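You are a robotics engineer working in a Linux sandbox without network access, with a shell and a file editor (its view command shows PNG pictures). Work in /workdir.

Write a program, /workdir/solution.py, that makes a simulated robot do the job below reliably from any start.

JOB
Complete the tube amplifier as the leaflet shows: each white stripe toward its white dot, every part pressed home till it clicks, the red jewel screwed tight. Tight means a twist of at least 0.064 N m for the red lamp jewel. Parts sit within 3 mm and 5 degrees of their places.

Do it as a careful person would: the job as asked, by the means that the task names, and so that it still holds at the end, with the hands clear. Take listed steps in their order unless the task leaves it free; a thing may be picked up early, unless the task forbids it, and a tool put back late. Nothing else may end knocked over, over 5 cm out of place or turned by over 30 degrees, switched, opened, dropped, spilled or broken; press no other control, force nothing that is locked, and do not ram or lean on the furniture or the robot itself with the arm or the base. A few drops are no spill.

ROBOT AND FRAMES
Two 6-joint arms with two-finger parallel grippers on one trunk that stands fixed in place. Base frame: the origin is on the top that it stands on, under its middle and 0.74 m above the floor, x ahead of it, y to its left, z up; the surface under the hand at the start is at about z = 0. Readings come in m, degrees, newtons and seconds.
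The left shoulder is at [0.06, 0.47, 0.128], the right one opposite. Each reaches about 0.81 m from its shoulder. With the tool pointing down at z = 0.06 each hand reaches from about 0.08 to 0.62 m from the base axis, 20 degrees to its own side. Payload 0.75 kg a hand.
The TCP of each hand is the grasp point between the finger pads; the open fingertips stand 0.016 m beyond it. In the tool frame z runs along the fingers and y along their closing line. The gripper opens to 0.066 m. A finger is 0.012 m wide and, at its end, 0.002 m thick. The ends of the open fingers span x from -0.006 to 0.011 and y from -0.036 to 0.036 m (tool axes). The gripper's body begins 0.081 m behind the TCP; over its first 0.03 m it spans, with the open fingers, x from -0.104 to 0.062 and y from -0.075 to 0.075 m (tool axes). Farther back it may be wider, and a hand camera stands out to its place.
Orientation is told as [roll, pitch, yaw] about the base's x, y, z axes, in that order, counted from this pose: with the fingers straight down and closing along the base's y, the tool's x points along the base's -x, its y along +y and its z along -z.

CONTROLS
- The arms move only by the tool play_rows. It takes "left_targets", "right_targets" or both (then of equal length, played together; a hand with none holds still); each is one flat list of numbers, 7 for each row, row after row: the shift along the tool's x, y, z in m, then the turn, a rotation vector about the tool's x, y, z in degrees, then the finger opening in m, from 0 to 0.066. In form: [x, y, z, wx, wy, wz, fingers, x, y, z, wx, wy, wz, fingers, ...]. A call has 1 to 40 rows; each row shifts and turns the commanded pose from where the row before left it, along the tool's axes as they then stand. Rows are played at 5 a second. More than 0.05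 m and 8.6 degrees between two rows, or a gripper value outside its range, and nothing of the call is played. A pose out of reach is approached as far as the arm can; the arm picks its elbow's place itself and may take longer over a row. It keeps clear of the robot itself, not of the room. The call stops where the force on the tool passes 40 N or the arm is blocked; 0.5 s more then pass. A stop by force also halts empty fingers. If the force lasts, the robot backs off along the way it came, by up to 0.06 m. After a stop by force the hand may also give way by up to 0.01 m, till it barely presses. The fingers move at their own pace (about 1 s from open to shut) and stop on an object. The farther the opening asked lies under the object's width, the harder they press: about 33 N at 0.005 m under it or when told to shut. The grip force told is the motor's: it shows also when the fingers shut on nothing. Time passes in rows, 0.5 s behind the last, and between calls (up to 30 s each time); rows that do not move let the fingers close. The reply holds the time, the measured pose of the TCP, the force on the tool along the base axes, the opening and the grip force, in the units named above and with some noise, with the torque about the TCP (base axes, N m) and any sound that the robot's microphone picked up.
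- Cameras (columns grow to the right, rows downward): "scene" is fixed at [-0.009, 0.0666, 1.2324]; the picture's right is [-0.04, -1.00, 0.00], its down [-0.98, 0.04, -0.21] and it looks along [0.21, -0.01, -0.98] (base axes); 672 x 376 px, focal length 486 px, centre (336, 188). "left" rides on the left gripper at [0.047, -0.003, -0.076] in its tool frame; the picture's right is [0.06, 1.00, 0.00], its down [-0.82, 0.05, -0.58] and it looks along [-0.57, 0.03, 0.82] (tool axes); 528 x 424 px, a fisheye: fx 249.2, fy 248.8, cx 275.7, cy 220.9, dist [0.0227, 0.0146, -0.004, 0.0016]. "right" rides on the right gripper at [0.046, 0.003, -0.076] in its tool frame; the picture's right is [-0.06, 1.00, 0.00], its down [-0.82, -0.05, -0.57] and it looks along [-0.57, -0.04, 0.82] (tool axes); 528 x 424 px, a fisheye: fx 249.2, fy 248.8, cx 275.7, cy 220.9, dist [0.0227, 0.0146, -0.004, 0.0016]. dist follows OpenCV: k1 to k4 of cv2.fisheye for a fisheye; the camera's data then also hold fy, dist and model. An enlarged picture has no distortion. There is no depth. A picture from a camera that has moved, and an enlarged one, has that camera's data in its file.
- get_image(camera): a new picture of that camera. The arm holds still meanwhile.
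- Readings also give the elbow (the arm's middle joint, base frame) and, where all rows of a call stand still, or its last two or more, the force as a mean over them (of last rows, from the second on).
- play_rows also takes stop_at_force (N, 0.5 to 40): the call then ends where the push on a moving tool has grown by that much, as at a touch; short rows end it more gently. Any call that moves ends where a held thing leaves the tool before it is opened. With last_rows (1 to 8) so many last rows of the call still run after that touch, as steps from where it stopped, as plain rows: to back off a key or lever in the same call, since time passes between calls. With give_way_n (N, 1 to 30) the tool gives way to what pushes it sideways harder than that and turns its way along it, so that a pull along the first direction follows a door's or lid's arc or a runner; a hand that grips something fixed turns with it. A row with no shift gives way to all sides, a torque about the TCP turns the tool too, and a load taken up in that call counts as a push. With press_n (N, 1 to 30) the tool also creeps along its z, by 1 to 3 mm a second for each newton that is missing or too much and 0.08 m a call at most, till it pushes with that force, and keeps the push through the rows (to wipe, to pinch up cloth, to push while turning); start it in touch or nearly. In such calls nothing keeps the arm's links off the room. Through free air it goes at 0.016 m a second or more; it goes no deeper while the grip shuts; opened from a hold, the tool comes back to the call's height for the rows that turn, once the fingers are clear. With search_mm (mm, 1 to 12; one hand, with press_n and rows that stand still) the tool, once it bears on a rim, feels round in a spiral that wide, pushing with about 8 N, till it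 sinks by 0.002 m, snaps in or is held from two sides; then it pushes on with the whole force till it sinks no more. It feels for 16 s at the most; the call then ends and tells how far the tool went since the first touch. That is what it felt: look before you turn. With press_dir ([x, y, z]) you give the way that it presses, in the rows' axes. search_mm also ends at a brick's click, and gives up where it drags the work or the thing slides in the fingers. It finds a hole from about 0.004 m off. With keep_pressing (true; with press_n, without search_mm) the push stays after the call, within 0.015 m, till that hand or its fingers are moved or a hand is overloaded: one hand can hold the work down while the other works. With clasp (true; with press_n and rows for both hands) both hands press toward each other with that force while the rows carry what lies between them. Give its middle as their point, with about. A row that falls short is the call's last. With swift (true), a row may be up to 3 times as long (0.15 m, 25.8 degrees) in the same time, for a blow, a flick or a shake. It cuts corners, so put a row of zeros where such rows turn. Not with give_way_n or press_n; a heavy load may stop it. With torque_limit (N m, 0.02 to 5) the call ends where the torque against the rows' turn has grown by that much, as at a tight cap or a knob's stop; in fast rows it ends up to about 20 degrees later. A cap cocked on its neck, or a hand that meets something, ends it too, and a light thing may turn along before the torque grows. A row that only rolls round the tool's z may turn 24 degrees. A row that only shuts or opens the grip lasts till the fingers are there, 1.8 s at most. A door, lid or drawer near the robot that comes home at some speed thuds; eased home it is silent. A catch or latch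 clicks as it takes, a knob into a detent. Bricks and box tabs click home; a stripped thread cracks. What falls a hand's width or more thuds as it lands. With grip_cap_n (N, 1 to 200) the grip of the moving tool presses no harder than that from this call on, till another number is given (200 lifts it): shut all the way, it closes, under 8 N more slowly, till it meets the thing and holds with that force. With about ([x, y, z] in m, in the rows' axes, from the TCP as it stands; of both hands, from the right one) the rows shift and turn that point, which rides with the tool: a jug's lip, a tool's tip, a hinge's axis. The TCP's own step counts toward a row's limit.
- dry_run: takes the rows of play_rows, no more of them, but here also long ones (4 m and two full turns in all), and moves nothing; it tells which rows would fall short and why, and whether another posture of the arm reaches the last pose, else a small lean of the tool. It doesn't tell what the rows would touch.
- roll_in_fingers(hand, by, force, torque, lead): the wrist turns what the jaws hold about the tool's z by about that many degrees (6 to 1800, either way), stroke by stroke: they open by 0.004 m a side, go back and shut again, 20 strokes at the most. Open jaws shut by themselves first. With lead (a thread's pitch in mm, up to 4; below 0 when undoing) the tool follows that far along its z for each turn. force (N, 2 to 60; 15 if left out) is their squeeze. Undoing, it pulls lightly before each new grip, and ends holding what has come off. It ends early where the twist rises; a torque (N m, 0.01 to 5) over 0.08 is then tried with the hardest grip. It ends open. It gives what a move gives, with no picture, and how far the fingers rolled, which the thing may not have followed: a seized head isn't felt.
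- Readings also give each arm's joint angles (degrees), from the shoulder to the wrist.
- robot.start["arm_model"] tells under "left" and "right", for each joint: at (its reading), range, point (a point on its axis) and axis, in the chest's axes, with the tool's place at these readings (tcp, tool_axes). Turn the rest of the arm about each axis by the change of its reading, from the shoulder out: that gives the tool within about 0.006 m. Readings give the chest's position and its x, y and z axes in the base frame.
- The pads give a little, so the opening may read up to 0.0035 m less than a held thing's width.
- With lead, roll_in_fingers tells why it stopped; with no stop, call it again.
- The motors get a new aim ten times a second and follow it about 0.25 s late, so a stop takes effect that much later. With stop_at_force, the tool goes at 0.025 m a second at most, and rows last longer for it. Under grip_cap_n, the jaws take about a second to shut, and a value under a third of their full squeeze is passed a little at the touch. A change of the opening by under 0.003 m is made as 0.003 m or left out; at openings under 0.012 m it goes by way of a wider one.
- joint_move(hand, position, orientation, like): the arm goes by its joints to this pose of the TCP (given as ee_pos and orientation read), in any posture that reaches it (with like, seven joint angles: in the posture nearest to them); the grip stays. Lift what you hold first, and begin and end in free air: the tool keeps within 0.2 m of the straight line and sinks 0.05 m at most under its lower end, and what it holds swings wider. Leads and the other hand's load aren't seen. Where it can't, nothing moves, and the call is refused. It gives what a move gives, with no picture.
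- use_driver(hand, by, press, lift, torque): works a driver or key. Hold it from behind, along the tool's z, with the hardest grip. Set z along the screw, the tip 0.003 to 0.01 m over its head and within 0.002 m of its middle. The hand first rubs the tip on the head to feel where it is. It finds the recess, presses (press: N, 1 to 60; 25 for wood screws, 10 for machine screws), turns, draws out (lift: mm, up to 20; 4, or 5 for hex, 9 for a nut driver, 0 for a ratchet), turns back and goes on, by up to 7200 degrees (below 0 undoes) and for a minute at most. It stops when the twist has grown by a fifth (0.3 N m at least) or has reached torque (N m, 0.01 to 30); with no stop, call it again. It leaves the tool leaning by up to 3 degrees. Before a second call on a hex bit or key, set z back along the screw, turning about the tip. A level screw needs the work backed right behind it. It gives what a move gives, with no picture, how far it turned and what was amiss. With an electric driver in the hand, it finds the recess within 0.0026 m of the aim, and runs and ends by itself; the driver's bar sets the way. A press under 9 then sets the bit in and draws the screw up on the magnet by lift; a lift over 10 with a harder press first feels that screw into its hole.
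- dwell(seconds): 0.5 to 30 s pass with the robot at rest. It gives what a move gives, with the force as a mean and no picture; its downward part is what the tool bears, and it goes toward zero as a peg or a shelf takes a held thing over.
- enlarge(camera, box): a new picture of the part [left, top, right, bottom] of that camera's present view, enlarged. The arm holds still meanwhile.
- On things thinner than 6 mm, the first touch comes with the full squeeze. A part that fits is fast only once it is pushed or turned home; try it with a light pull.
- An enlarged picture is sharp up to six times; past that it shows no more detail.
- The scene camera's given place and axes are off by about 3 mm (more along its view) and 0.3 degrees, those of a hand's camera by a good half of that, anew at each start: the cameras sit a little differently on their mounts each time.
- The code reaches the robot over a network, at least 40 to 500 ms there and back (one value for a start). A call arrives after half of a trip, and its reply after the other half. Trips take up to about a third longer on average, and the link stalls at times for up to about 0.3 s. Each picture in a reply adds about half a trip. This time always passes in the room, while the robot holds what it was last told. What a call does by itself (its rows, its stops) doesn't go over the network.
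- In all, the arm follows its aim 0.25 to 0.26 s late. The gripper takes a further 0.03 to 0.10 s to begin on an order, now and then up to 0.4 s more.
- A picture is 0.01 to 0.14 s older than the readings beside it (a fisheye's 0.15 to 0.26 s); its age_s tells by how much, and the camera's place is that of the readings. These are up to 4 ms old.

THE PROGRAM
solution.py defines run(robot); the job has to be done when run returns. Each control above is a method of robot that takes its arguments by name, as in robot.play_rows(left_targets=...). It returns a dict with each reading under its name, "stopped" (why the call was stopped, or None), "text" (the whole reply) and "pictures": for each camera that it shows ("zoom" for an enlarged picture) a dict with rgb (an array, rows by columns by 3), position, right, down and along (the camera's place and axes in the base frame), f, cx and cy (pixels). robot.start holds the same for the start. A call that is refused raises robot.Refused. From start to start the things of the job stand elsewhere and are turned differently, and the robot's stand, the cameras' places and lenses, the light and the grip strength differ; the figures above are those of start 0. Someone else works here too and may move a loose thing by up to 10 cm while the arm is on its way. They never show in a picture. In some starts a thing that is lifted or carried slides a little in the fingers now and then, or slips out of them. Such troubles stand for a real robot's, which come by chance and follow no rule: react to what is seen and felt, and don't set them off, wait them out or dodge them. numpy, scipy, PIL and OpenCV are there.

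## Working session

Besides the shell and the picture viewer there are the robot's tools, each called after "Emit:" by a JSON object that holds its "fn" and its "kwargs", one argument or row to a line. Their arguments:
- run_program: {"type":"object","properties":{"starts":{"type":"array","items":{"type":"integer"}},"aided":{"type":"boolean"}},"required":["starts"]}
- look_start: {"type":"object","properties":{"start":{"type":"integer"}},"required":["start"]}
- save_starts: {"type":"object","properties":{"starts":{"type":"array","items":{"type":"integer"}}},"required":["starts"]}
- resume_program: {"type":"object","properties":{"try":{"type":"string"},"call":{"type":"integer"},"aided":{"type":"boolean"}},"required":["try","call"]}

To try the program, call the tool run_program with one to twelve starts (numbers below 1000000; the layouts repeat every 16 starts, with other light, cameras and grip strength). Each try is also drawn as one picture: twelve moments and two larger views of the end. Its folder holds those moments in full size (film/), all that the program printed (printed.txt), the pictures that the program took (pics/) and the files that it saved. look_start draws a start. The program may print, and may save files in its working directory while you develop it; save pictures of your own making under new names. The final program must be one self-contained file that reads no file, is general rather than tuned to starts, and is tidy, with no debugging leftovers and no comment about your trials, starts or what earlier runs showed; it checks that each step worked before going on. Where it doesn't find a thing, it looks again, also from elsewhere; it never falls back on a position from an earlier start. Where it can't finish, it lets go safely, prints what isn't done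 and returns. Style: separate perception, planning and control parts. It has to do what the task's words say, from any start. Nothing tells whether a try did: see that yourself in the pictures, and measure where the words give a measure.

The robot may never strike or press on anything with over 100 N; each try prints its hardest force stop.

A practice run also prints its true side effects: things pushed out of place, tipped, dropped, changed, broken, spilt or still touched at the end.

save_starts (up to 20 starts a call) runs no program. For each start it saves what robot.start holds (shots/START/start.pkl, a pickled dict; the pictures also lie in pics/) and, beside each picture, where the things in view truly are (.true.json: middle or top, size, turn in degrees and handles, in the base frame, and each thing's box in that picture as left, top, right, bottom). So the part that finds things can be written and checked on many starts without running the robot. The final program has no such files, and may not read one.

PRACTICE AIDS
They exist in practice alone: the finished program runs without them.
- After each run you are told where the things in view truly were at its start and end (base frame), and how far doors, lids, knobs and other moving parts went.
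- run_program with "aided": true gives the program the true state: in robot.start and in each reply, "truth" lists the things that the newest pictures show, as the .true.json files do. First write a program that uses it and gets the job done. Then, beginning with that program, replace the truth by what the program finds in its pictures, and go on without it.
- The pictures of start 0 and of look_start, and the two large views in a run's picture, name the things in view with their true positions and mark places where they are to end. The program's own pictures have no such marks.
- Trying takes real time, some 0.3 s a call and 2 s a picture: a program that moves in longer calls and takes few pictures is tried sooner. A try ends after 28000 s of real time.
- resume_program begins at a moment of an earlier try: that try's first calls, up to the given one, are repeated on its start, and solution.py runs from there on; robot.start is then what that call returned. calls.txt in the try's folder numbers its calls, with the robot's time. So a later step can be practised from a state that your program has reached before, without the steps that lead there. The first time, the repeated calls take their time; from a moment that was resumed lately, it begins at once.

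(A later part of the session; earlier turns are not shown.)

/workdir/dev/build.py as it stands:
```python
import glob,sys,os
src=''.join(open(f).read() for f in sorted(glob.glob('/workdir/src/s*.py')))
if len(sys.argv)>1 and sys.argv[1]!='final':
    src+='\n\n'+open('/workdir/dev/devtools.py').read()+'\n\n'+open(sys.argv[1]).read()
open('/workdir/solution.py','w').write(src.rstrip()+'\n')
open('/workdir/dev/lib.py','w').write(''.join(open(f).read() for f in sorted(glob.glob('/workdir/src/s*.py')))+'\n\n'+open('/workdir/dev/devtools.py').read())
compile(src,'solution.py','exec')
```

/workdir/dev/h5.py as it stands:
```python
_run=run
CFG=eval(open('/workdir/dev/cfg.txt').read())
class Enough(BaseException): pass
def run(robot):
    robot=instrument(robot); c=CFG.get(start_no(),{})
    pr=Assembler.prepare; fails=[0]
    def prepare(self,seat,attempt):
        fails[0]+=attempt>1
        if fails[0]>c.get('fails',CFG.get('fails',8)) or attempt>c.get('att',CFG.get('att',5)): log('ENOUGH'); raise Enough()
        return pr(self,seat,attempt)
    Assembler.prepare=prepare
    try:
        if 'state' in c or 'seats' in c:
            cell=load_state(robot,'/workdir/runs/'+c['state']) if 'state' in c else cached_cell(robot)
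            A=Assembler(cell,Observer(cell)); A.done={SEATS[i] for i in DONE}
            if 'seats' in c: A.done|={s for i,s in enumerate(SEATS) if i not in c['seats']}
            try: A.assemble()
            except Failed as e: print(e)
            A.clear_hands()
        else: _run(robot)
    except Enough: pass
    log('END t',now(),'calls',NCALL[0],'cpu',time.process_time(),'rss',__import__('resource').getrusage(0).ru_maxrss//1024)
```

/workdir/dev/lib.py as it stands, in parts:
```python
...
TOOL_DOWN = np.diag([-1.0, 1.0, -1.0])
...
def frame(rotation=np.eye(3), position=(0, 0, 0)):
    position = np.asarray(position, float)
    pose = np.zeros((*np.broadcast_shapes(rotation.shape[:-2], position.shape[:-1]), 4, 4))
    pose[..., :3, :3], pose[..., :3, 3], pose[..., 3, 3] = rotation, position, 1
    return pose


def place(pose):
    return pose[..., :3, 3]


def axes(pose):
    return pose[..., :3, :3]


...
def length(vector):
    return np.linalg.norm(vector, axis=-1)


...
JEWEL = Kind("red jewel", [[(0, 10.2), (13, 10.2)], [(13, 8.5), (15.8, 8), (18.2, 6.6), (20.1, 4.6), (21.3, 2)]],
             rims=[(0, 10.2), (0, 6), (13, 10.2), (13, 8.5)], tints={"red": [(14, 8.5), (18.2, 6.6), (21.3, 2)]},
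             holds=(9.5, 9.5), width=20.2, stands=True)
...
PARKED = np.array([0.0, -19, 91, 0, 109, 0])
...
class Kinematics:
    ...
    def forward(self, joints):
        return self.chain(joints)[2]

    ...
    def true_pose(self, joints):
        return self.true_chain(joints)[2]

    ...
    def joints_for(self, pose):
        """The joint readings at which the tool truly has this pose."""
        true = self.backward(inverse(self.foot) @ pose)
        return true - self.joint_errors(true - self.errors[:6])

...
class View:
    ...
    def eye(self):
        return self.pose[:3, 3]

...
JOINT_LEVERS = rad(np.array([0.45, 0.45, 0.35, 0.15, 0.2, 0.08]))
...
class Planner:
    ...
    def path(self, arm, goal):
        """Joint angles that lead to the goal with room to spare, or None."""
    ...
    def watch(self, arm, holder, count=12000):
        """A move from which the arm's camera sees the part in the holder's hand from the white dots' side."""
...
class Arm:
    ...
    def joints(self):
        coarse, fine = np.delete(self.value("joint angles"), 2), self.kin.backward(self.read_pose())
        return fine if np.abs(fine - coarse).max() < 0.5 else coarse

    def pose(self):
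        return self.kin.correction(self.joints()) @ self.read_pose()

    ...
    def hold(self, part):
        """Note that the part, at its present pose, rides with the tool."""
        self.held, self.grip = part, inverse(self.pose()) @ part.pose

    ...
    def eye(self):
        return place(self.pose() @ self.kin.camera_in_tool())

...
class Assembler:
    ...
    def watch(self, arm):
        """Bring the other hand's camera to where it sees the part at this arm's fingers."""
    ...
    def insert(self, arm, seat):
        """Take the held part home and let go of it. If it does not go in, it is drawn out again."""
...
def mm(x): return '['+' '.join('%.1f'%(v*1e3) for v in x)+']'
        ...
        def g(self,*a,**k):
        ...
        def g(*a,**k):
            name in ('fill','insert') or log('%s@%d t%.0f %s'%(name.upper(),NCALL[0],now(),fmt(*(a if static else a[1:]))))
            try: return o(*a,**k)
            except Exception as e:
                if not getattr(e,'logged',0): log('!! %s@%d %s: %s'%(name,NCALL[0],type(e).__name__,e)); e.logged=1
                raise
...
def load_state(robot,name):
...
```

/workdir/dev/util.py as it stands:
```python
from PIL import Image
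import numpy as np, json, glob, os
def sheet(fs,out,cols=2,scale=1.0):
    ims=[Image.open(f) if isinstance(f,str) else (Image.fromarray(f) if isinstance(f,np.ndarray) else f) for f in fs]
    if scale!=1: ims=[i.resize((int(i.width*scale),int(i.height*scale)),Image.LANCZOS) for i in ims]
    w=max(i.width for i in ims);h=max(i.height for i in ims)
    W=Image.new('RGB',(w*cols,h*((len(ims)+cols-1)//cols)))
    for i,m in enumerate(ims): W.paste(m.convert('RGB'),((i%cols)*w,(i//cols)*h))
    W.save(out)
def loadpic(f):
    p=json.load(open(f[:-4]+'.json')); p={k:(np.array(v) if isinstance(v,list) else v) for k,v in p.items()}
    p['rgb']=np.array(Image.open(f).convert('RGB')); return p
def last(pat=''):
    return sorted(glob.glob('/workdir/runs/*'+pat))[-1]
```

```bash
cd /workdir; cat dev/devtools.py; cat dev/fake.py | head -80; cat src/s5c_obstacles.py
```

```text
import pickle, time, os, sys
np.set_printoptions(precision=4, suppress=True, linewidth=200)
def wrap(angle): return (angle + np.pi) % (2 * np.pi) - np.pi
def dump(name, obj):
    pickle.dump(obj, open(name + '.pkl', 'wb'))
def vstate(v):
    return {k:x for k,x in v.__dict__.items() if k not in ("edges","blinds")}
def vload(d):
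    v = View.__new__(View); v.blinds=list(CHASSIS); v.__dict__.update(d); return v
def start_no(): return int(os.getcwd().split('start')[-1].split('_')[0])
def dtruth(robot,r=None):
    t=(r or robot.start)['truth']; C=np.array([x for x in robot.start['truth'] if 'chassis' in x['name']][0]['centre'])*[1,1,0]
    return [(x['name'],np.array(x['centre'])-C,x['yaw'],x['tilt']) for x in t]
def cube(p,r): return np.asarray(p)+r*np.r_[np.eye(3),-np.eye(3)]
def centred(v,p,half,n=396,xhint=None,ticks=0.01):
    A=axes_from(p-v.eye,v.pose[:3,0] if xhint is None else xhint); g=(np.arange(n)+.5)/n*2*half-half
    im=sample(v.rgb,v.project(p+g[None,:,None]*A[:,0]+g[:,None,None]*A[:,1])).copy()
    for t in np.arange(-int(half/ticks),int(half/ticks)+1)*ticks:
        k=int((t+half)/2/half*n)
        if 0<=k<n: im[:6 if abs(t)>1e-9 else 12,k]=(255,255,0); im[k,:6 if abs(t)>1e-9 else 12]=(255,255,0)
    return im
def show(tag,a,r=None):
    r=r or a.reading
    extra=[l for l in r['text'].split('\n') if not l.startswith(('left_','right_','chest','t:','left joints','right joints'))]
    print(tag,'t',r['t'],'p',a.pose()[:3,3]*1000,'F',a.value('force'),'Tq',a.value('ft_torque'),'gap',a.value('finger_gap'),a.value('finger_force'),r['stopped'],extra)
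KK={k.name:k for k in KIT}
DONE=[]; LOG=None; SHOTS=[]; NCALL=[0]; CELL_=[None]
def log(*a):
    global LOG
    if LOG is None: LOG=open('log.txt','a')
    print(*a,file=LOG,flush=True)
def now(): return CELL_[0].arms[0].readings['t'] if CELL_[0] else 0
def mm(x): return '['+' '.join('%.1f'%(v*1e3) for v in x)+']'
def deg(x): return '['+' '.join('%.1f'%v for v in np.degrees(x))+']'
def doverlay(v,k,pose,n=300,text=''):
    c=transform(pose,k.middle); half=max(k.height*0.62,2*k.radius*0.9)
    A=axes_from(c-v.eye,v.pose[:3,0]); im=centred(v,c,half,n)
    P=part_edges(k,pose,v.eye,3*MM)[0]; P=P[~hidden(v.blinds,P,v.eye,.0005)]
    for Q,col in ((P,(0,255,0)),)+(((transform(pose,k.stripe[:,::-1]@np.array([[1,0,0],[0,0,1.]])),(255,0,255)),) if k.stripe is not None else ()):
        l=(Q-v.eye)@A; uv=(l[:,:2]/l[:,2:]*length(c-v.eye)+half)/2/half*n-.5
        for u in uv: cv2.circle(im,(int(u[0]*16),int(u[1]*16)),9 if col[0]==0 else 28,col,-1,cv2.LINE_AA,4)
    cv2.putText(im,text,(8,n-6),0,0.42,(255,255,0),1,cv2.LINE_AA)
    return im
def instrument(robot):
    """Wrap the classes with logging."""
    class Counted:
        Refused=robot.Refused; start=robot.start
        def __getattr__(s,name):
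            def f(**k):
                NCALL[0]+=1
                return getattr(robot,name)(**k)
            return f
    call=Arm.call
    def logged_call(self,control,**k):
        try: return call(self,control,**k)
        finally:
            r=self.readings; extra=[l for l in r['text'].split('\n') if not l.startswith(('left_','right_','chest','t:','left joints','right joints','truth'))]
            n=len(k.get(self.name+'_targets',[]))//7
            log('    #%d t%.1f %s %s%s p%s F%s T%s gap %.1f/%.0f %s'%(NCALL[0],r['t'],self.name[0],control[:4],n or '',mm(place(self.pose())),self.value('force'),self.value('ft_torque'),self.value('finger_gap')*1e3,self.value('finger_force'),' | '.join(extra)[:420]))
    Arm.call=logged_call
    views=[]
    cu=Observer.close_up
    def close_up(self,arm,part,*a):
        v=cu(self,arm,part,*a); views.append(v); return v
    Observer.close_up=close_up
    def watch(name,get):
        o=getattr(Observer,name)
        def g(self,*a,**k):
            views.clear(); part=get(*a); before=(a[0].carried() if name=='measure_held' else part).pose.copy(); r='EXC'; c=time.process_time()
            try:
                r=o(self,*a,**k); return r
            finally:
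                sc=[shape_score(part.kind,part.pose,[v]) for v in views]
                st=[find_stripe(part.kind,part.pose,v) for v in views] if part.kind.stripe is not None else []
                t=' grip %s axis %s'%(mm(transform(a[0].grip,part.kind.middle)),deg(pointing(a[0].grip)[:2])) if name=='measure_held' else ' at %s axis %s roll %.1f'%(mm(place(part.pose)),deg(pointing(part.pose)[:2]),np.degrees(wrap(np.arctan2(part.pose[1,0],part.pose[0,0])-np.pi)))
                log('  %s@%d %s r=%s score %s moved %s turn %s%s known %d stripes %s cpu %.1f'%(name,NCALL[0],part.kind.name,'ok' if isinstance(r,np.ndarray) else str(r)[:5],np.round(sc,2),mm(part.middle-transform(before,part.kind.middle)),deg(rot_vector(axes(part.pose)@axes(before).T)),t,part.roll_known+part.stripe_seen*1,['%.0f:%.2f'%(np.degrees(wrap(s[0])),s[1]) for s in st],time.process_time()-c))
                os.makedirs('ov',exist_ok=True)
                if views:
                    cv2.imwrite('ov/%04d.jpg'%NCALL[0],np.hstack([doverlay(v,part.kind,part.pose,text='%d %s %.2f'%(NCALL[0],name[-4:],s)) for v,s in zip(views,sc)])[...,::-1])
                    dump('ov/%04d'%NCALL[0],dict(kind=part.kind.name,before=before,after=part.pose,name=name,tool=a[0].pose() if name!='measure_at_rest' else None,views=[(dict(vstate(v),rgb=cv2.imencode('.png',v.rgb)[1]),[(s.corners,s.planes) for s in v.blinds]) for v in views]))
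        setattr(Observer,name,g)
    watch('confirm',lambda arm,part:part); watch('measure_held',lambda arm,*a:arm.held); watch('measure_at_rest',lambda part,arms:part)
    def trace(cls,name,fmt=lambda *a:''):
        o=getattr(cls,name); static=isinstance(cls.__dict__[name],staticmethod)
        def g(*a,**k):
            name in ('fill','insert') or log('%s@%d t%.0f %s'%(name.upper(),NCALL[0],now(),fmt(*(a if static else a[1:]))))
            try: return o(*a,**k)
            except Exception as e:
                if not getattr(e,'logged',0): log('!! %s@%d %s: %s'%(name,NCALL[0],type(e).__name__,e)); e.logged=1
                raise
        setattr(cls,name,staticmethod(g) if static else g)
    trace(Assembler,'fill'); trace(Assembler,'insert')
    trace(Assembler,'close_on',lambda arm,part,pose:'%s tilt %.0f at %s q%s'%(arm.name,np.degrees(grasp_tilt(inverse(part.pose)@pose)),mm(place(pose)),arm.kin.joints_for(pose).round()))
    trace(Assembler,'hand_over',lambda g,t:'cost %.1f'%g.cost)
    for n in ('take','put_down','line_up','press','screw_tight','regrasp_for','press_on_top','lift','unseat','check','clear_hands'): trace(Assembler,n)
    trace(Assembler,'feel_in',lambda arm,seat,*a:'tilt %.1f q%s'%(np.degrees(grasp_tilt(arm.grip)),arm.joints().round()))
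    trace(Assembler,'stroke',lambda arm,seat,poses,o:'%s n%d tilt %.0f'%(arm.name,len(poses),np.degrees(np.arccos(-poses[0][2,2]))))
    trace(Observer,'calibrate'); trace(Observer,'first_survey')
    ln=Arm.lean; HOME=[np.eye(4)]
    def lean(self,force,*a):
        r=ln(self,force,*a); log('  LEAN %.1f'%force,mm(place(self.pose())-place(HOME[0])),deg(rot_vector(axes(self.pose())@axes(HOME[0]).T)),self.value('force'),self.value('ft_torque'),dict(self.heard)); return r
    Arm.lean=lean
    sk=Arm.sink
    def sink(self,pose):
        HOME[0]=pose; e=self.foot_error(pose); n=NCALL[0]; sk(self,pose)
        log('  SINK from',mm(e),'to',mm(self.foot_error(pose)),'tcp',mm(place(self.pose())-place(pose)),'calls',NCALL[0]-n,self.value('force'),dict(self.heard))
    Arm.sink=sink
    po=Arm.poise
    def poise(self,pose,tries):
        n=NCALL[0]; po(self,pose,tries); log('  POISE tries',(NCALL[0]-n)//2,mm(self.foot_error(pose)))
    Arm.poise=poise
    af=Kinematics.allow_for
    def allow_for(self,slide): log('  SLIDE',mm(place(slide)),deg(rot_vector(axes(slide)))); af(self,slide)
    Kinematics.allow_for=allow_for
    trace(Observer,'follow_chassis')
    lp=Observer.list_parts
    def list_parts(self,views,area):
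        c=time.process_time(); lp(self,views,area); log('LISTED cpu %.0f views %d'%(time.process_time()-c,len(views)),'; '.join('%s %.2f %s'%(p.kind.name.split()[-1][:4]+p.kind.name[0],p.score,mm(p.middle)) for p in self.scene.loose if within(area,p.middle)))
    Observer.list_parts=list_parts
    ci=Cell.__init__
    def cell_init(self,r): ci(self,r); CELL_[0]=self
    Cell.__init__=cell_init
    fl=Assembler.prepare
    def fill(self,seat,attempt):
        os.makedirs('st',exist_ok=True); DONE[:]=[SEATS.index(s) for s in self.done]; save_state(self.cell,'st/%d'%NCALL[0])
        log('FILL@%d t%.0f %d %s attempt %d'%(NCALL[0],now(),SEATS.index(seat),seat.name,attempt)); return fl(self,seat,attempt)
    Assembler.prepare=fill
    trace(Observer,'survey',lambda *a:str(a))
    return Counted()
def mkpart(d): return Part(**{k.replace('roll_known','stripe_seen'):v for k,v in dict(d,kind=KK[d['kind']]).items() if k!='misses'})
def save_state(cell,name):
    P=lambda p:None if p is None else dict(p.__dict__,kind=p.kind.name)
    dump(name,dict(arms={a.name:dict(kin=(a.kin.errors,a.kin.mount,a.kin.shoulder),slide=a.kin.slide,held=P(a.held),lens=vstate(a.lens),**{k:getattr(a,k) for k in ('trim','opening','grip','command','adrift')}) for a in cell.arms},
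        readings={k:v for k,v in cell.arms[0].readings.items() if k not in ('pictures','truth')},
        obstacles=[(s.corners,s.planes) for s in cell.scene.obstacles],loose=[P(p) for p in cell.scene.loose],seated={SEATS.index(s):P(p) for s,p in cell.scene.seated.items()},ncall=NCALL[0],done=list(DONE)))
def load_state(robot,name):
    D=pickle.load(open(name,'rb')); P=lambda d:None if d is None else mkpart(d)
    first=pickle.load(open('/workdir/shots/0/start.pkl','rb'))
    robot.start=dict(D['readings'],pictures=first['pictures']); cell=Cell(robot); NCALL[0]=D['ncall']
    for a in cell.arms:
        d=dict(D['arms'][a.name]); e,a.kin.mount,a.kin.shoulder=d.pop('kin'); a.kin.slide=d.pop('slide',np.eye(4)); a.kin._set_errors(e); a.held=P(d.pop('held')); a.lens=vload(d.pop('lens')); a.__dict__.update(d)
    cell.scene.fixed+=stand_solids([a.kin for a in cell.arms]); cell.scene.obstacles=[Solid(*s) for s in D['obstacles']]
    cell.scene.loose=[P(p) for p in D['loose']]; cell.scene.seated={SEATS[i]:P(p) for i,p in dict(D['seated']).items()}
    CELL_[0]=cell; DONE[:]=D.get('done',list(dict(D['seated'])))
    return cell
def cached_cell(robot):
    s=start_no(); cell=CELL_[0]=Cell(robot)
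    cal=pickle.load(open(f'/workdir/dev/kin/{s}.pkl','rb'))
    for a in cell.arms:
        e,a.kin.sightings,a.kin.mount=cal[a.name]; a.kin._set_errors(e)
    cell.scene.fixed+=stand_solids([a.kin for a in cell.arms])
    O,L=pickle.load(open(f'/workdir/data/scene{s}.pkl','rb'))
    cell.scene.obstacles=[Solid(*o) for o in O]; cell.scene.loose=[mkpart(d) for d in L]
    for a in cell.arms: cell.park(a)
    return cell
from data import *
import lib
KK={k.name:k for k in KIT}
class FakeRobot:
    class Refused(Exception): pass
    def __init__(s,start): s.start=pickle.load(open(f'/workdir/shots/{start}/start.pkl','rb')); s.t=0; s.calls=0; s.state=dict(s.start)
    def bind(s,cell):
        s.arms={a.name:a for a in cell.arms}; s.cmd={a.name:a.command for a in cell.arms}
    def reply(s,n,gap=None):
        a=s.arms[n]; c=a.kin.backward(s.cmd[n]); q=c.copy()
        for _ in range(4): q=c+COMPLIANCE*a.kin.gravity_torques(q)
        old=a.joints(); q=np.clip(old,q-FRICTION_LAG,q+FRICTION_LAG)
        T=a.kin.forward(q); s.calls+=1
        r={n+'_ee_pos':place(T),n+'_orientation':Rotation.from_matrix(axes(T)@TOOL_DOWN).as_euler('xyz',degrees=True),n+'_joint angles':np.insert(q,2,0),'stopped':None,'text':'heard: snap'}
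        if gap is not None: r[n+'_finger_gap']=gap if gap>0 else s.width-0.001; r[n+'_finger_force']=0 if gap>0 else 33
        return r
    def play_rows(s,**k):
        n='left' if 'left_targets' in k else 'right'; R=np.reshape(k[n+'_targets'],(-1,7)); assert len(R)<=40
        for r in R:
            assert length(r[:3])<=0.05 and length(r[3:6])<=8.6,r
            s.cmd[n]=s.cmd[n]@frame(rot(rad(r[3:6])),r[:3])
        s.t+=0.2*len(R)+0.8
        return s.reply(n,R[-1,6])
    def joint_move(s,hand,position,orientation,like):
        s.cmd[hand]=frame(Rotation.from_euler('xyz',orientation,degrees=True).as_matrix()@TOOL_DOWN,position); return s.reply(hand)
class FakeObserver(Observer):
    rng=np.random.default_rng(1)
    def confirm(s,arm,part):
        if part.kind is KNOB and pointing(part.pose)[2]>0.5: s.stripe(part,arm)
        return True
    def stripe(s,part,arm):
        if part.kind.stripe is None or part.roll_known: return
        if s.rng.random()<0.5 or part.kind is KNOB: part.roll_to(part.pose@frame(rot_z(s.rng.uniform(0,6.28)))); part.roll_known=True
    def measure_held(s,arm,helper=None,clarity=0):
        part=arm.carried(); s.stripe(part,arm); arm.hold(part)
    def measure_at_rest(s,part,arms): return 1
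def fake_cell(start):
    robot=FakeRobot(start); cell=Cell(robot); robot.bind(cell)
    cal=pickle.load(open(f'/workdir/dev/kin/{start}.pkl','rb'))
    for a in cell.arms:
        e,sg,m=cal[a.name]; a.kin.mount=m; a.kin._set_errors(e)
    cell.scene.fixed+=stand_solids([a.kin for a in cell.arms])
    cell.scene.obstacles=find_obstacles(np.load(f'/workdir/data/votes{start}.npy'),cell.scene.fixed)
    parts=[Part(KK[n],p,sc) for n,p,sc in pickle.load(open(f'/workdir/data/found{start}.pkl','rb'))]
    known=cell.scene.solids(tight=True)
    cell.scene.loose=best_parts([p for p in parts if not p.runs_into(known)],KIT,0.33)
    for p in cell.scene.loose:
        p.pose=come_to_rest(p,[])
        if p.kind is KNOB and pointing(p.pose)[2]>0.5: FakeObserver(cell).stripe(p,None)
    for a in cell.arms: cell.park(a)
    return robot,cell
def why(cell,arm,q):
    out=[]
    names={id(TABLE):'table'}; names.update({id(s):'chassis' for s in CHASSIS}); names.update({id(s):'fit' for s in FITTINGS+BOARD})
    S=[(names.get(id(s),'fixed%s'%np.round(s.high,2)),s) for s in cell.scene.fixed+cell.scene.obstacles]+[(p.kind.name,s) for p in cell.scene.loose+cell.scene.seated for s in p.solids()]+[('other%d'%i,s) for i,s in enumerate(cell.other(arm).solids())]
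    for n,s in S:
        g=gap_to_solids(transform(arm.kin.true_pose(q[None]),arm.balls()[:,:3]),arm.balls()[:,3],[s])[0]; g2=arm_gaps(arm.kin,q[None],arm.balls(),[s])[0]
        if g2<0.02 and g2<arm_gaps(arm.kin,q[None],arm.balls(),[])[0]: out.append('%s %.0f/%.0f'%(n,g*1e3,g2*1e3))
    return 'q%s p%s self %.0f %s'%(q.round(),place(arm.kin.true_pose(q)).round(3),1e3*arm_gaps(arm.kin,q[None],arm.balls(),[])[0],out)
_path=Planner.path
def path(self,arm,goal):
    r=_path(self,arm,goal)
    if r is None and os.environ.get('V'):
        cell=type('C',(),dict(scene=self.scene,other=staticmethod(self.other)))
        print('NOPATH',arm.name,'from',why(cell,arm,arm.joints()),'\n   to',why(cell,arm,goal))
    return r
Planner.path=path
if __name__=='__main__':
  for start in map(int,sys.argv[1:]):
    robot,cell=fake_cell(start); A=Assembler(cell,FakeObserver(cell)); log=[]
    def wrapm(name,f):
        o=getattr(A,name)
        def g(*a): r=o(*a); log.append(f(r,*a)); return r
        setattr(A,name,g)
    wrapm('choose',lambda r,*a:'%s%.1f'%(r[0].arm.name[0].upper(),r[0].cost))
    wrapm('hand_over',lambda r,*a:'h%.1f'%a[0].cost)
    wrapm('put_down',lambda r,*a:'put')
    wrapm('line_up',lambda r,arm,seat:'s%.1f'%cell.planner.seating(arm,seat).cost)
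    A.press=lambda arm:True
    def screw(arm,seat):
# ======================================================================================
# Perception: whatever else stands on the table
# ======================================================================================

def stereo_points(first, second):
    """Surface points from two wide views that were taken side by side."""
    baseline = second.eye - first.eye
    across = unit(baseline)
    ahead = first.rays(first.size * [0.5, 0.3])
    down = unit(np.cross(ahead, across))
    camera, focal = np.stack([across, down, np.cross(across, down)], 1), 220.0
    flat = np.stack(np.meshgrid(np.arange(-300, 230), np.arange(-110, 130), [focal]), -1)[:, :, 0] / focal
    rays = flat @ camera.T
    pixels = [view.project(view.eye + rays) for view in (first, second)]
    images = [sample(view.rgb, at) for view, at in zip((first, second), pixels)]
    matcher = cv2.StereoSGBM_create(minDisparity=0, numDisparities=80, blockSize=5, P1=400, P2=2400,
                                    uniquenessRatio=15, speckleWindowSize=150, speckleRange=1, disp12MaxDiff=1)
    disparity = matcher.compute(*images) / 16
    texture = cv2.blur(np.abs(cv2.Sobel(cv2.blur(images[0][..., 1], (3, 3)), cv2.CV_32F, 1, 0)), (7, 7))
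    usable = (disparity > 1) & (texture > 7) & first.shows(pixels[0]) & second.shows(pixels[1])
    spans = rays[usable] * (focal * length(baseline) / disparity[usable])[:, None]
    return first.eye + spans[length(spans) < 0.5]


VOXEL, ROOM_CORNER, ROOM_SHAPE = 0.01, np.array([-0.36, -0.75, 0.0]), (80, 150, 24)


def filled_voxels(first, second):
    """Which voxels of the room hold a surface, as one pair of views tells."""
    cells = np.floor((stereo_points(first, second) - ROOM_CORNER) / VOXEL).astype(int)
    counts = np.zeros(ROOM_SHAPE, np.int32)
    np.add.at(counts, tuple(cells[np.all((cells >= 0) & (cells < ROOM_SHAPE), 1)].T), 1)
    return counts >= 4


def body_round(points):
    """A convex body for a thing that stands on the table. A flat one is a leaning panel like the
    leaflet, which reaches higher than the cameras saw."""
    flat = points
    for tolerance in (0.03, 0.015, 0.015):
        middle = flat.mean(0)
        normal = np.linalg.svd(flat - middle, full_matrices=False)[2][2]
        flat = points[np.abs((points - middle) @ normal) < tolerance]
    if len(flat) < 0.85 * len(points) or abs(normal[2]) > 0.7:
        return Solid.around(np.r_[points, points * [1, 1, 0]])
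    across = unit(np.cross(normal, UP))
    lean, sides = np.cross(across, normal), (flat - middle) @ across
    corners = np.array([middle + across * side + lean * (height - middle[2]) / lean[2] + normal * thickness
                        for side in (sides.min() - VOXEL / 2, sides.max() + VOXEL / 2)
                        for height in (0.0, 0.33) for thickness in (-0.003, 0.003)])
    return Solid(np.r_[corners, corners * [1, 1, 0]])


def find_obstacles(votes, known):
    """Bodies round the large things that the voxels' votes show, apart from the known solids. What
    stands behind the board is kept apart from what stands beside it."""
    centres = (grid(*map(np.arange, ROOM_SHAPE)) + 0.5) * VOXEL + ROOM_CORNER
    backed = (votes > 0) & (ndimage.maximum_filter(votes, 3) > 1)
    other = backed.ravel() & (centres[:, 2] > 0.05) & ~within(BOARD_AREA + [[-0.02, 0], [0.02, 0]], centres)
    other[other] = np.min([solid.distance(centres[other]) for solid in known], 0) > 0.015
    behind, clusters = centres[:, 0] > BOARD_AREA[1, 0] + 0.02, []
    for side in (behind, ~behind):
        labels, count = ndimage.label((other & side).reshape(ROOM_SHAPE), np.ones((3, 3, 3)))
        clusters += [centres[labels.ravel() == label] for label in range(1, count + 1)]
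    return [body_round(points) for points in clusters if np.sum(points[:, 2] > 0.06) > 40]
```

```bash
cd /workdir; sed -n 1336,1342p runs/025_start136/calls.txt | cut -c1-400; for d in runs/025_*; do echo $d $(grep -c "play40" $d/log.txt) $(grep -c "out of reach" $d/log.txt); done; grep -h -A1 "play40" runs/025_*/log.txt | grep -E "play40" | sed -E 's/ F\[.*gap [0-9./]*//' | cut -c1-100 | awk '{gsub(/p\[|\]/,""); if ($5<-330 || $7>450) print}'; grep -h "out of reach" runs/025_*/log.txt | cut -c1-330 | sed -E 's/ F\[.*gap [0-9./]*//' | head -30
```

```text
1336 1825.5 s play_rows
1337 1826.3 s play_rows
1338 1838.7 s play_rows
1339 1839.5 s play_rows
1340 1840.5 s play_rows
1341 1841.4 s play_rows
1342 1842.2 s play_rows
runs/025_start129 14 0
runs/025_start130 12 0
runs/025_start131 15 0
runs/025_start132 24 0
runs/025_start136 19 9
runs/025_start138 12 0
runs/025_start140 18 0
    #1338 t1838.7 l play40 -566.1 92.9 640.6 left hand out of reach, approached as far as the arm
    #1346 t1847.8 l play40 -565.1 92.2 641.5 left hand out of reach, approached as far as the arm
    #1349 t1854.6 l play40 -815.9 410.0 217.8 left hand out of reach, approached as far as the ar
    #1352 t1867.5 l play40 -193.0 133.6 555.1 
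    #1338 t1838.7 l play40 p[-566.1 92.9 640.6] left hand out of reach, approached as far as the arm can: row 31 (row 31: the arm would meet the robot's body; short by 0.017 m and 3.0 degrees)
    #1339 t1839.5 l play9 p[-565.9 92.9 640.7] left hand out of reach, approached as far as the arm can: row 1 (row 1: the arm would meet the robot's body; short by 0.034 m and 7.0 degrees)
    #1340 t1839.5 l join p[-565.9 92.9 640.7] left hand out of reach, approached as far as the arm can: row 1 (row 1: the arm would meet the robot's body; short by 0.034 m and 7.0 degrees)
    #1341 t1840.5 l play1 p[-565.8 92.8 640.8] left hand out of reach, approached as far as the arm can: row 1 (row 1: the arm would meet the robot's body; short by 0.01 m and 2.0 degrees)
    #1342 t1840.5 l join p[-565.8 92.8 640.8] left hand out of reach, approached as far as the arm can: row 1 (row 1: the arm would meet the robot's body; short by 0.01 m and 2.0 degrees)
    #1346 t1847.8 l play40 p[-565.1 92.2 641.5] left hand out of reach, approached as far as the arm can: row 1 (row 1: the arm would meet the robot's body; short by 0.027 m and 5.0 degrees)
    #1347 t1849.0 l play37 p[-584.0 71.3 665.7] left hand out of reach, approached as far as the arm can: row 3 (row 3: the arm would meet the robot's body; short by 0.014 m and 6.0 degrees)
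    #1348 t1849.0 l join p[-584.0 71.3 665.7] left hand out of reach, approached as far as the arm can: row 3 (row 3: the arm would meet the robot's body; short by 0.014 m and 6.0 degrees)
    #1349 t1854.6 l play40 p[-815.9 410.0 217.8] left hand out of reach, approached as far as the arm can: row 16 (row 16: joint 1 at its end (1 is at the shoulder); short by 0.008 m and 1.0 degrees)
```

```bash
cd /workdir; python3 dev/build.py dev/h5.py >/dev/null; cat dev/data.py | head -30; cat > dev/t41.py <<'E'
from data import *
import lib
class R:
    class Refused(Exception): pass
def put(a,q,gap=None):
    T=a.kin.forward(q); n=a.name
    a.readings.update({n+'_ee_pos':place(T),n+'_orientation':Rotation.from_matrix(axes(T)@TOOL_DOWN).as_euler('xyz',degrees=True),n+'_joint angles':np.insert(q,2,0)})
    if gap is not None: a.readings[n+'_finger_gap']=gap
def ext(arm,route):
    Q=np.concatenate([np.linspace(a,b,20) for a,b in zip([arm.joints()]+route,route)])
    P=place(arm.kin.true_pose(Q)); L=length(np.diff(Q,axis=0)*JOINT_LEVERS).sum()
    return L,P[:,0].min(),P[:,2].max()
if __name__=='__main__':
    cell=load_state(R(),'/workdir/runs/025_start136/st/1305.pkl'); L,Rr=cell.arms; pl=cell.planner
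    j=[p for p in cell.scene.loose if p.kind is JEWEL][0]; cell.scene.loose.remove(j)
    put(L,PARKED,0.066); put(Rr,np.array([48,-1,117,1,65,65.]),0.02)
    j.pose=frame(np.eye(3),place(Rr.pose())-[0,0,0.019]); Rr.hold(j)
    for s in range(30):
        pl.rng=np.random.default_rng(s); c=time.process_time()
        m=pl.watch(L,Rr); g=L.kin.joints_for(m.pose); r=pl.path(L,g)
        print(s,'cost %.1f'%m.cost,g.round(),mm(place(m.pose)),None if r is None else (len(r),np.round(ext(L,r),2)),'cpu %.1f'%(time.process_time()-c))
E
cd dev; python3 t41.py
```

```text
import sys,json,glob; sys.path.insert(0,'/workdir/dev')
from lib import *
from util import *
def survey(s):
    D=pickle.load(open(f'/workdir/data/survey{s}.pkl','rb'))
    return [vload(z) for d in D for z in d[3]],[(vload(d[1]),vload(d[2])) for d in D]
def truth(s):
    T={}
    for f in glob.glob(f'/workdir/shots/{s%16}/pics/*.true.json'):
        for x in json.load(open(f))['things']: T[(x['name'],tuple(x['centre']))]=x
    C=np.array([x for x in T.values() if 'chassis' in x['name']][0]['centre'])*[1,1,0]
    return [(x['name'],np.array(x['centre'])-C,x['yaw'],x['tilt']) for x in T.values() if 'chassis' not in x['name']],C
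def mosaic(Z,z=0.012,res=0.001,X=(0.32,-0.36),Y=(0.75,-0.75)):
    xs=np.arange(X[0],X[1],-res); ys=np.arange(Y[0],Y[1],-res)
    P=np.stack([*np.meshgrid(xs,ys,indexing='ij'),np.full((len(xs),len(ys)),z)],-1)
    out=np.zeros((len(xs),len(ys),3),np.uint8); best=np.full(out.shape[:2],9.); n=np.zeros(out.shape[:2],int)
    for v in Z:
        px=v.project(P); ok=v.shows(px); d=length((P-v.eye)[...,:2]); n+=ok; ok&=d<best
        out[ok]=sample(v.rgb,px[ok]); best[ok]=d[ok]
    return out,n
KN={'small tube':SMALL_TUBE,'blue capacitor':CAPACITOR,'black power tube':POWER_TUBE,'brown rectifier tube':RECTIFIER,'tube shield':SHIELD,'pointer knob':KNOB,'jewel':JEWEL}
def posed(k,c,axis): R=axes_from(axis,UP if abs(axis[2])<.9 else X_AXIS); return frame(R,c-R@k.middle)
def overlay(v,k,pose,half=None,n=396,pts=None):
    c=transform(pose,k.middle); half=half or max(k.height,2*k.radius)*0.6
    A=axes_from(c-v.eye,v.pose[:3,0]); im=centred(v,c,half,n)
    P=part_edges(k,pose,v.eye)[0] if pts is None else pts; P=P[~hidden(v.blinds,P,v.eye,.0005)]
    l=(P-v.eye)@A; uv=(l[:,:2]/l[:,2:]*length(c-v.eye)+half)/2/half*n-.5
    for u in uv: cv2.circle(im,(int(u[0]*16),int(u[1]*16)),10,(0,255,0),-1,cv2.LINE_AA,4)
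    return im
0 cost 3.1 [ 85.  11.  99. -56.  27. 103.] [-168.1 -1.1 198.4] (1, array([ 0.79, -0.17,  0.32])) cpu 0.3
1 cost 3.1 [  86.   17.  114. -128.   35. -156.] [-169.3 6.3 141.8] (2, array([ 0.89, -0.17,  0.32])) cpu 0.4
2 cost 3.2 [  86.   14.  115. -122.   31. -154.] [-173.5 12.3 151.9] (1, array([ 0.88, -0.17,  0.32])) cpu 0.3
3 cost 3.2 [  87.   17.  110. -117.   32. -128.] [-170.3 -2.7 149.1] (2, array([ 0.9 , -0.17,  0.32])) cpu 0.5
4 cost 3.4 [ 86.  11. 103. -71.  26. 135.] [-173.6 1.6 188.7] (1, array([ 0.82, -0.17,  0.32])) cpu 0.3
5 cost 2.9 [  85.   18.  113. -132.   35. -135.] [-162.5 -0.6 137.3] (2, array([ 0.89, -0.16,  0.37])) cpu 0.4
6 cost 3.0 [  86.   16.  115. -129.   35. -121.] [-170.7 8.2 142.5] (2, array([ 0.9 , -0.17,  0.32])) cpu 0.5
7 cost 2.9 [ 85.  13. 103. -80.  23. 135.] [-162.6 -7.4 177.5] (1, array([ 0.82, -0.16,  0.32])) cpu 0.2
8 cost 2.9 [  84.   13.  110. -113.   23. -158.] [-161.3 3.8 162.8] (1, array([ 0.86, -0.16,  0.32])) cpu 0.3
9 cost 3.2 [  87.   14.  106.  -94.   27. -151.] [-172.0 -4.7 169.3] (1, array([ 0.85, -0.17,  0.32])) cpu 0.3
10 cost 2.9 [  86.   17.  111. -122.   31. -135.] [-166.7 -1.4 146.9] (1, array([ 0.87, -0.17,  0.32])) cpu 0.2
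11 cost 2.9 [  86.   14.  110. -111.   27. -163.] [-168.5 2.2 159.3] (1, array([ 0.87, -0.17,  0.32])) cpu 0.2
12 cost 3.0 [ 84.  11. 103. -69.  23. 139.] [-165.9 1.6 189.0] (1, array([ 0.81, -0.17,  0.32])) cpu 0.3
13 cost 3.0 [  87.   12.  114. -116.   28. -142.] [-176.0 14.5 161.3] (1, array([ 0.87, -0.18,  0.32])) cpu 0.3
14 cost 3.0 [ 85.  12. 106. -88.  23. 147.] [-164.0 -1.3 174.6] (1, array([ 0.83, -0.16,  0.32])) cpu 0.3
15 cost 3.1 [  85.   16.  115. -132.   32. -149.] [-163.5 6.6 143.4] (2, array([ 0.88, -0.16,  0.32])) cpu 0.4
16 cost 2.9 [  84.   15.  110. -118.   26. -149.] [-160.9 -0.4 155.0] (1, array([ 0.86, -0.16,  0.32])) cpu 0.3
17 cost 3.2 [ 85.  13. 102. -75.  23. 154.] [-164.3 -6.2 181.7] (1, array([ 0.83, -0.16,  0.32])) cpu 0.3
18 cost 3.0 [  88.   13.  110. -103.   30. -153.] [-179.7 4.8 165.2] (1, array([ 0.87, -0.18,  0.32])) cpu 0.2
19 cost 3.2 [  83.   16.  113. -134.   28. -126.] [-155.6 3.0 145.6] (1, array([ 0.86, -0.16,  0.32])) cpu 0.2
20 cost 2.8 [  87.   19.  112. -124.   36. -137.] [-169.2 -3.4 139.6] (2, array([ 0.88, -0.17,  0.32])) cpu 0.3
21 cost 3.4 [  85.   15.  108. -112.   26. -137.] [-162.3 -5.5 156.2] (1, array([ 0.86, -0.16,  0.32])) cpu 0.2
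22 cost 2.9 [  85.   13.  112. -117.   27. -140.] [-167.4 5.4 158.2] (1, array([ 0.86, -0.17,  0.32])) cpu 0.2
23 cost 3.1 [  84.   14.  110. -115.   24. -125.] [-161.0 0.4 159.6] (2, array([ 0.88, -0.16,  0.36])) cpu 0.5
24 cost 3.1 [  83.   19.  114. -141.   34. -131.] [-153.5 -1.3 133.4] (2, array([ 0.89, -0.15,  0.33])) cpu 0.4
25 cost 3.1 [  86.   14.  116. -130.   32. -118.] [-171.0 14.6 148.2] (2, array([ 0.9 , -0.17,  0.32])) cpu 0.5
26 cost 3.2 [  87.   20.  110. -123.   36. -155.] [-166.6 -8.5 137.7] (2, array([ 0.9 , -0.17,  0.32])) cpu 0.4
27 cost 2.9 [  85.   14.  109. -110.   25. -144.] [-163.1 -2.2 160.5] (1, array([ 0.86, -0.16,  0.32])) cpu 0.2
28 cost 3.3 [  81.   13.  111. -124.   21. -142.] [-152.1 2.6 158.4] (1, array([ 0.85, -0.15,  0.32])) cpu 0.3
29 cost 3.2 [ 85.  14. 103. -83.  25. 134.] [-164.4 -8.6 175.2] (1, array([ 0.83, -0.16,  0.32])) cpu 0.3
```

```bash
cd /workdir; n=$(grep -n "8 small tube 2 attempt 1" runs/025_start132/log.txt | cut -d: -f1); m=$(grep -n "9 small tube 3 attempt 1" runs/025_start132/log.txt | cut -d: -f1); sed -n "$n,${m}p" runs/025_start132/log.txt | grep -v "^    #" | cut -c1-230
```

```text
FILL@850 t1101 8 small tube 2 attempt 1
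TAKE@850 t1101 
  confirm@855 small tube r=True score [0.64] moved [-0.3 0.5 -0.2] turn [0.1 -0.0 -1.3] at [-138.7 -26.8 19.5] axis [-24.0 52.0] roll -164.7 known 0 stripes ['119:0.10'] cpu 0.3
CLOSE_ON@855 t1114 right tilt 90 at [-147.9 -12.7 25.6] q[ 84.  53.  47. -24.  71. 152.]
LIFT@861 t1121 
REGRASP_FOR@864 t1125 
HAND_OVER@864 t1125 cost 4.7
  measure_held@872 small tube r=ok score [0.6  0.54] moved [-0.1 0.2 1.3] turn [0.7 1.0 -0.1] grip [8.6 0.2 7.2] axis [57.3 0.2] known 0 stripes ['134:0.05', '0:0.00'] cpu 0.3
CLOSE_ON@872 t1140 left tilt 0 at [-135.3 -90.2 145.3] q[  87.    5.  124.  -92.   44. -154.]
  measure_held@883 small tube r=ok score [0.51 0.53] moved [-0.0 -0.4 0.3] turn [-0.1 -0.0 -0.1] grip [1.0 -0.3 14.8] axis [0.3 0.2] known 0 stripes ['0:0.00', '119:0.03'] cpu 0.3
LINE_UP@883 t1151 
  measure_held@893 small tube r=ok score [0.52 0.55] moved [-0.1 -0.2 -0.2] turn [-0.1 0.1 -34.5] grip [1.2 -0.4 15.0] axis [0.2 0.1] known 0 stripes ['0:0.00', '134:0.10'] cpu 0.3
  measure_held@898 small tube r=ok score [0.57 0.56] moved [-0.1 -1.2 0.9] turn [0.3 0.5 66.0] grip [1.5 0.6 14.5] axis [0.7 -0.2] known 1 stripes ['0:0.00', '-53:0.04'] cpu 1.3
  measure_held@903 small tube r=ok score [0.54 0.52] moved [0.1 0.1 0.1] turn [0.1 -0.5 61.5] grip [1.4 0.2 14.4] axis [0.3 -0.1] known 1 stripes ['0:0.00', '-46:0.05'] cpu 0.3
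  measure_held@907 small tube r=ok score [0.57 0.52] moved [0.3 -0.5 -0.0] turn [0.1 0.1 61.5] grip [1.7 0.5 14.6] axis [0.4 -0.1] known 1 stripes ['0:0.00', '-46:0.05'] cpu 0.3
  measure_held@909 small tube r=ok score [0.57 0.53] moved [0.1 -0.1 0.1] turn [0.1 0.0 60.0] grip [1.8 0.5 14.5] axis [0.5 -0.0] known 1 stripes ['0:0.00', '-44:0.05'] cpu 0.3
  measure_held@911 small tube r=ok score [0.56 0.52] moved [0.1 -0.1 0.0] turn [0.0 0.0 60.0] grip [2.0 0.5 14.4] axis [0.4 -0.1] known 1 stripes ['0:0.00', '-46:0.05'] cpu 0.3
  measure_held@913 small tube r=ok score [0.57 0.54] moved [0.1 -0.0 0.1] turn [0.1 0.0 60.0] grip [2.1 0.5 14.3] axis [0.4 -0.0] known 1 stripes ['0:0.00', '-46:0.05'] cpu 0.3
  measure_held@915 small tube r=ok score [0.57 0.52] moved [0.1 -0.0 0.0] turn [0.0 0.0 60.0] grip [2.2 0.4 14.3] axis [0.4 -0.0] known 1 stripes ['0:0.00', '-45:0.05'] cpu 0.2
!! line_up@915 Failed: the stripe of the small tube was not found
FILL@915 t1197 8 small tube 2 attempt 2
REGRASP_FOR@915 t1197 
LINE_UP@915 t1197 
  measure_held@919 small tube r=ok score [0.59 0.55] moved [-0.6 0.6 -0.2] turn [-0.1 0.1 60.0] grip [1.2 0.2 14.6] axis [0.4 -0.0] known 1 stripes ['0:0.00', '-45:0.05'] cpu 0.3
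  measure_held@921 small tube r=ok score [0.56 0.56] moved [0.2 -0.1 0.0] turn [-0.1 0.1 60.0] grip [1.4 0.2 14.5] axis [0.3 -0.0] known 1 stripes ['0:0.00', '-45:0.05'] cpu 0.3
  measure_held@923 small tube r=ok score [0.56 0.57] moved [0.1 -0.0 0.1] turn [-0.1 0.1 60.0] grip [1.5 0.1 14.5] axis [0.3 0.0] known 1 stripes ['0:0.00', '-46:0.05'] cpu 0.2
  measure_held@925 small tube r=ok score [0.56 0.54] moved [-0.0 0.0 -0.0] turn [-0.2 0.1 60.0] grip [1.5 0.1 14.5] axis [0.3 -0.0] known 1 stripes ['0:0.00', '-45:0.06'] cpu 0.3
  measure_held@927 small tube r=ok score [0.58 0.55] moved [0.2 -0.1 0.2] turn [-0.1 0.2 60.0] grip [1.8 0.2 14.3] axis [0.4 -0.0] known 1 stripes ['0:0.00', '-45:0.06'] cpu 0.3
  measure_held@929 small tube r=ok score [0.57 0.55] moved [0.0 -0.0 0.1] turn [-0.1 0.1 60.0] grip [1.8 0.2 14.2] axis [0.4 0.0] known 1 stripes ['0:0.00', '-44:0.05'] cpu 0.3
  measure_held@933 small tube r=ok score [0.57 0.59] moved [-0.9 0.5 0.1] turn [0.1 0.2 60.0] grip [1.1 0.4 14.4] axis [0.6 -0.0] known 1 stripes ['0:0.00', '-41:0.05'] cpu 0.2
  measure_held@937 small tube r=ok score [0.57 0.54] moved [0.6 -0.1 -0.5] turn [-0.0 -0.1 60.0] grip [1.4 0.1 14.6] axis [0.5 0.0] known 1 stripes ['0:0.00', '-41:0.06'] cpu 0.2
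!! line_up@937 Failed: the stripe of the small tube was not found
FILL@937 t1211 8 small tube 2 attempt 3
FOLLOW_CHASSIS@937 t1211 
  SLIDE [-0.0 -0.1 0.0] [0.0 0.0 -0.1]
  SLIDE [-0.0 -0.1 0.0] [0.0 0.0 -0.1]
REGRASP_FOR@949 t1237 
LINE_UP@949 t1237 
  measure_held@957 small tube r=ok score [0.56 0.66] moved [-0.6 -0.7 -0.1] turn [-0.4 -0.4 121.5] grip [0.5 0.7 14.9] axis [0.3 -0.1] known 1 stripes ['0:0.00', '-31:0.12'] cpu 0.2
  measure_held@963 small tube r=ok score [0.55 0.56] moved [0.8 -0.8 -0.8] turn [-0.2 0.7 136.5] grip [1.4 0.1 15.2] axis [-0.0 -0.0] known 1 stripes ['0:0.00', '-39:0.06'] cpu 0.3
  measure_held@967 small tube r=ok score [0.49 0.55] moved [0.9 0.1 -0.6] turn [0.1 -0.5 68.0] grip [0.7 -0.4 15.6] axis [0.0 0.1] known 2 stripes ['0:0.00', '-0:1.05'] cpu 0.3
  measure_held@971 small tube r=ok score [0.53 0.55] moved [0.6 -0.3 -0.0] turn [-0.1 -0.3 -0.8] grip [-0.1 -0.3 15.1] axis [0.3 -0.0] known 2 stripes ['0:0.00', '-0:1.50'] cpu 0.3
FEEL_IN@971 t1275 tilt 0.3 q[ 47.  -2. 113.   1.  69.  13.]
  POISE tries 5 [0.5 0.3 0.2]
  SINK from [0.5 0.3 11.0] to [0.4 -0.2 0.5] tcp [0.1 -0.1 0.5] calls 3 [-1.2, -0.1, 5.1] {}
PRESS@984 t1288 
  LEAN 4.0 [0.1 -0.2 0.4] [-0.0 -0.4 -0.0] [0.9, -1.0, 11.3] [0.11, 0.06, 0.0] {}
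  LEAN 4.0 [0.1 -0.4 0.3] [-0.1 -0.5 -0.2] [-0.4, 1.1, 13.3] [0.04, -0.07, 0.03] {}
  LEAN 4.0 [0.4 -0.4 -0.7] [0.1 -0.4 -0.3] [1.7, 0.5, 14.5] [-0.18, 0.16, -0.1] {'snap': 1}
CHECK@989 t1294 
  measure_at_rest@992 small tube r=0.669 score [0.58 0.64] moved [0.0 0.3 -0.0] turn [-0.2 0.6 0.5] at [-68.5 94.8 57.9] axis [0.2 0.1] roll 0.2 known 2 stripes ['0:0.00', '0:1.25'] cpu 0.3
FILL@992 t1295 9 small tube 3 attempt 1
```

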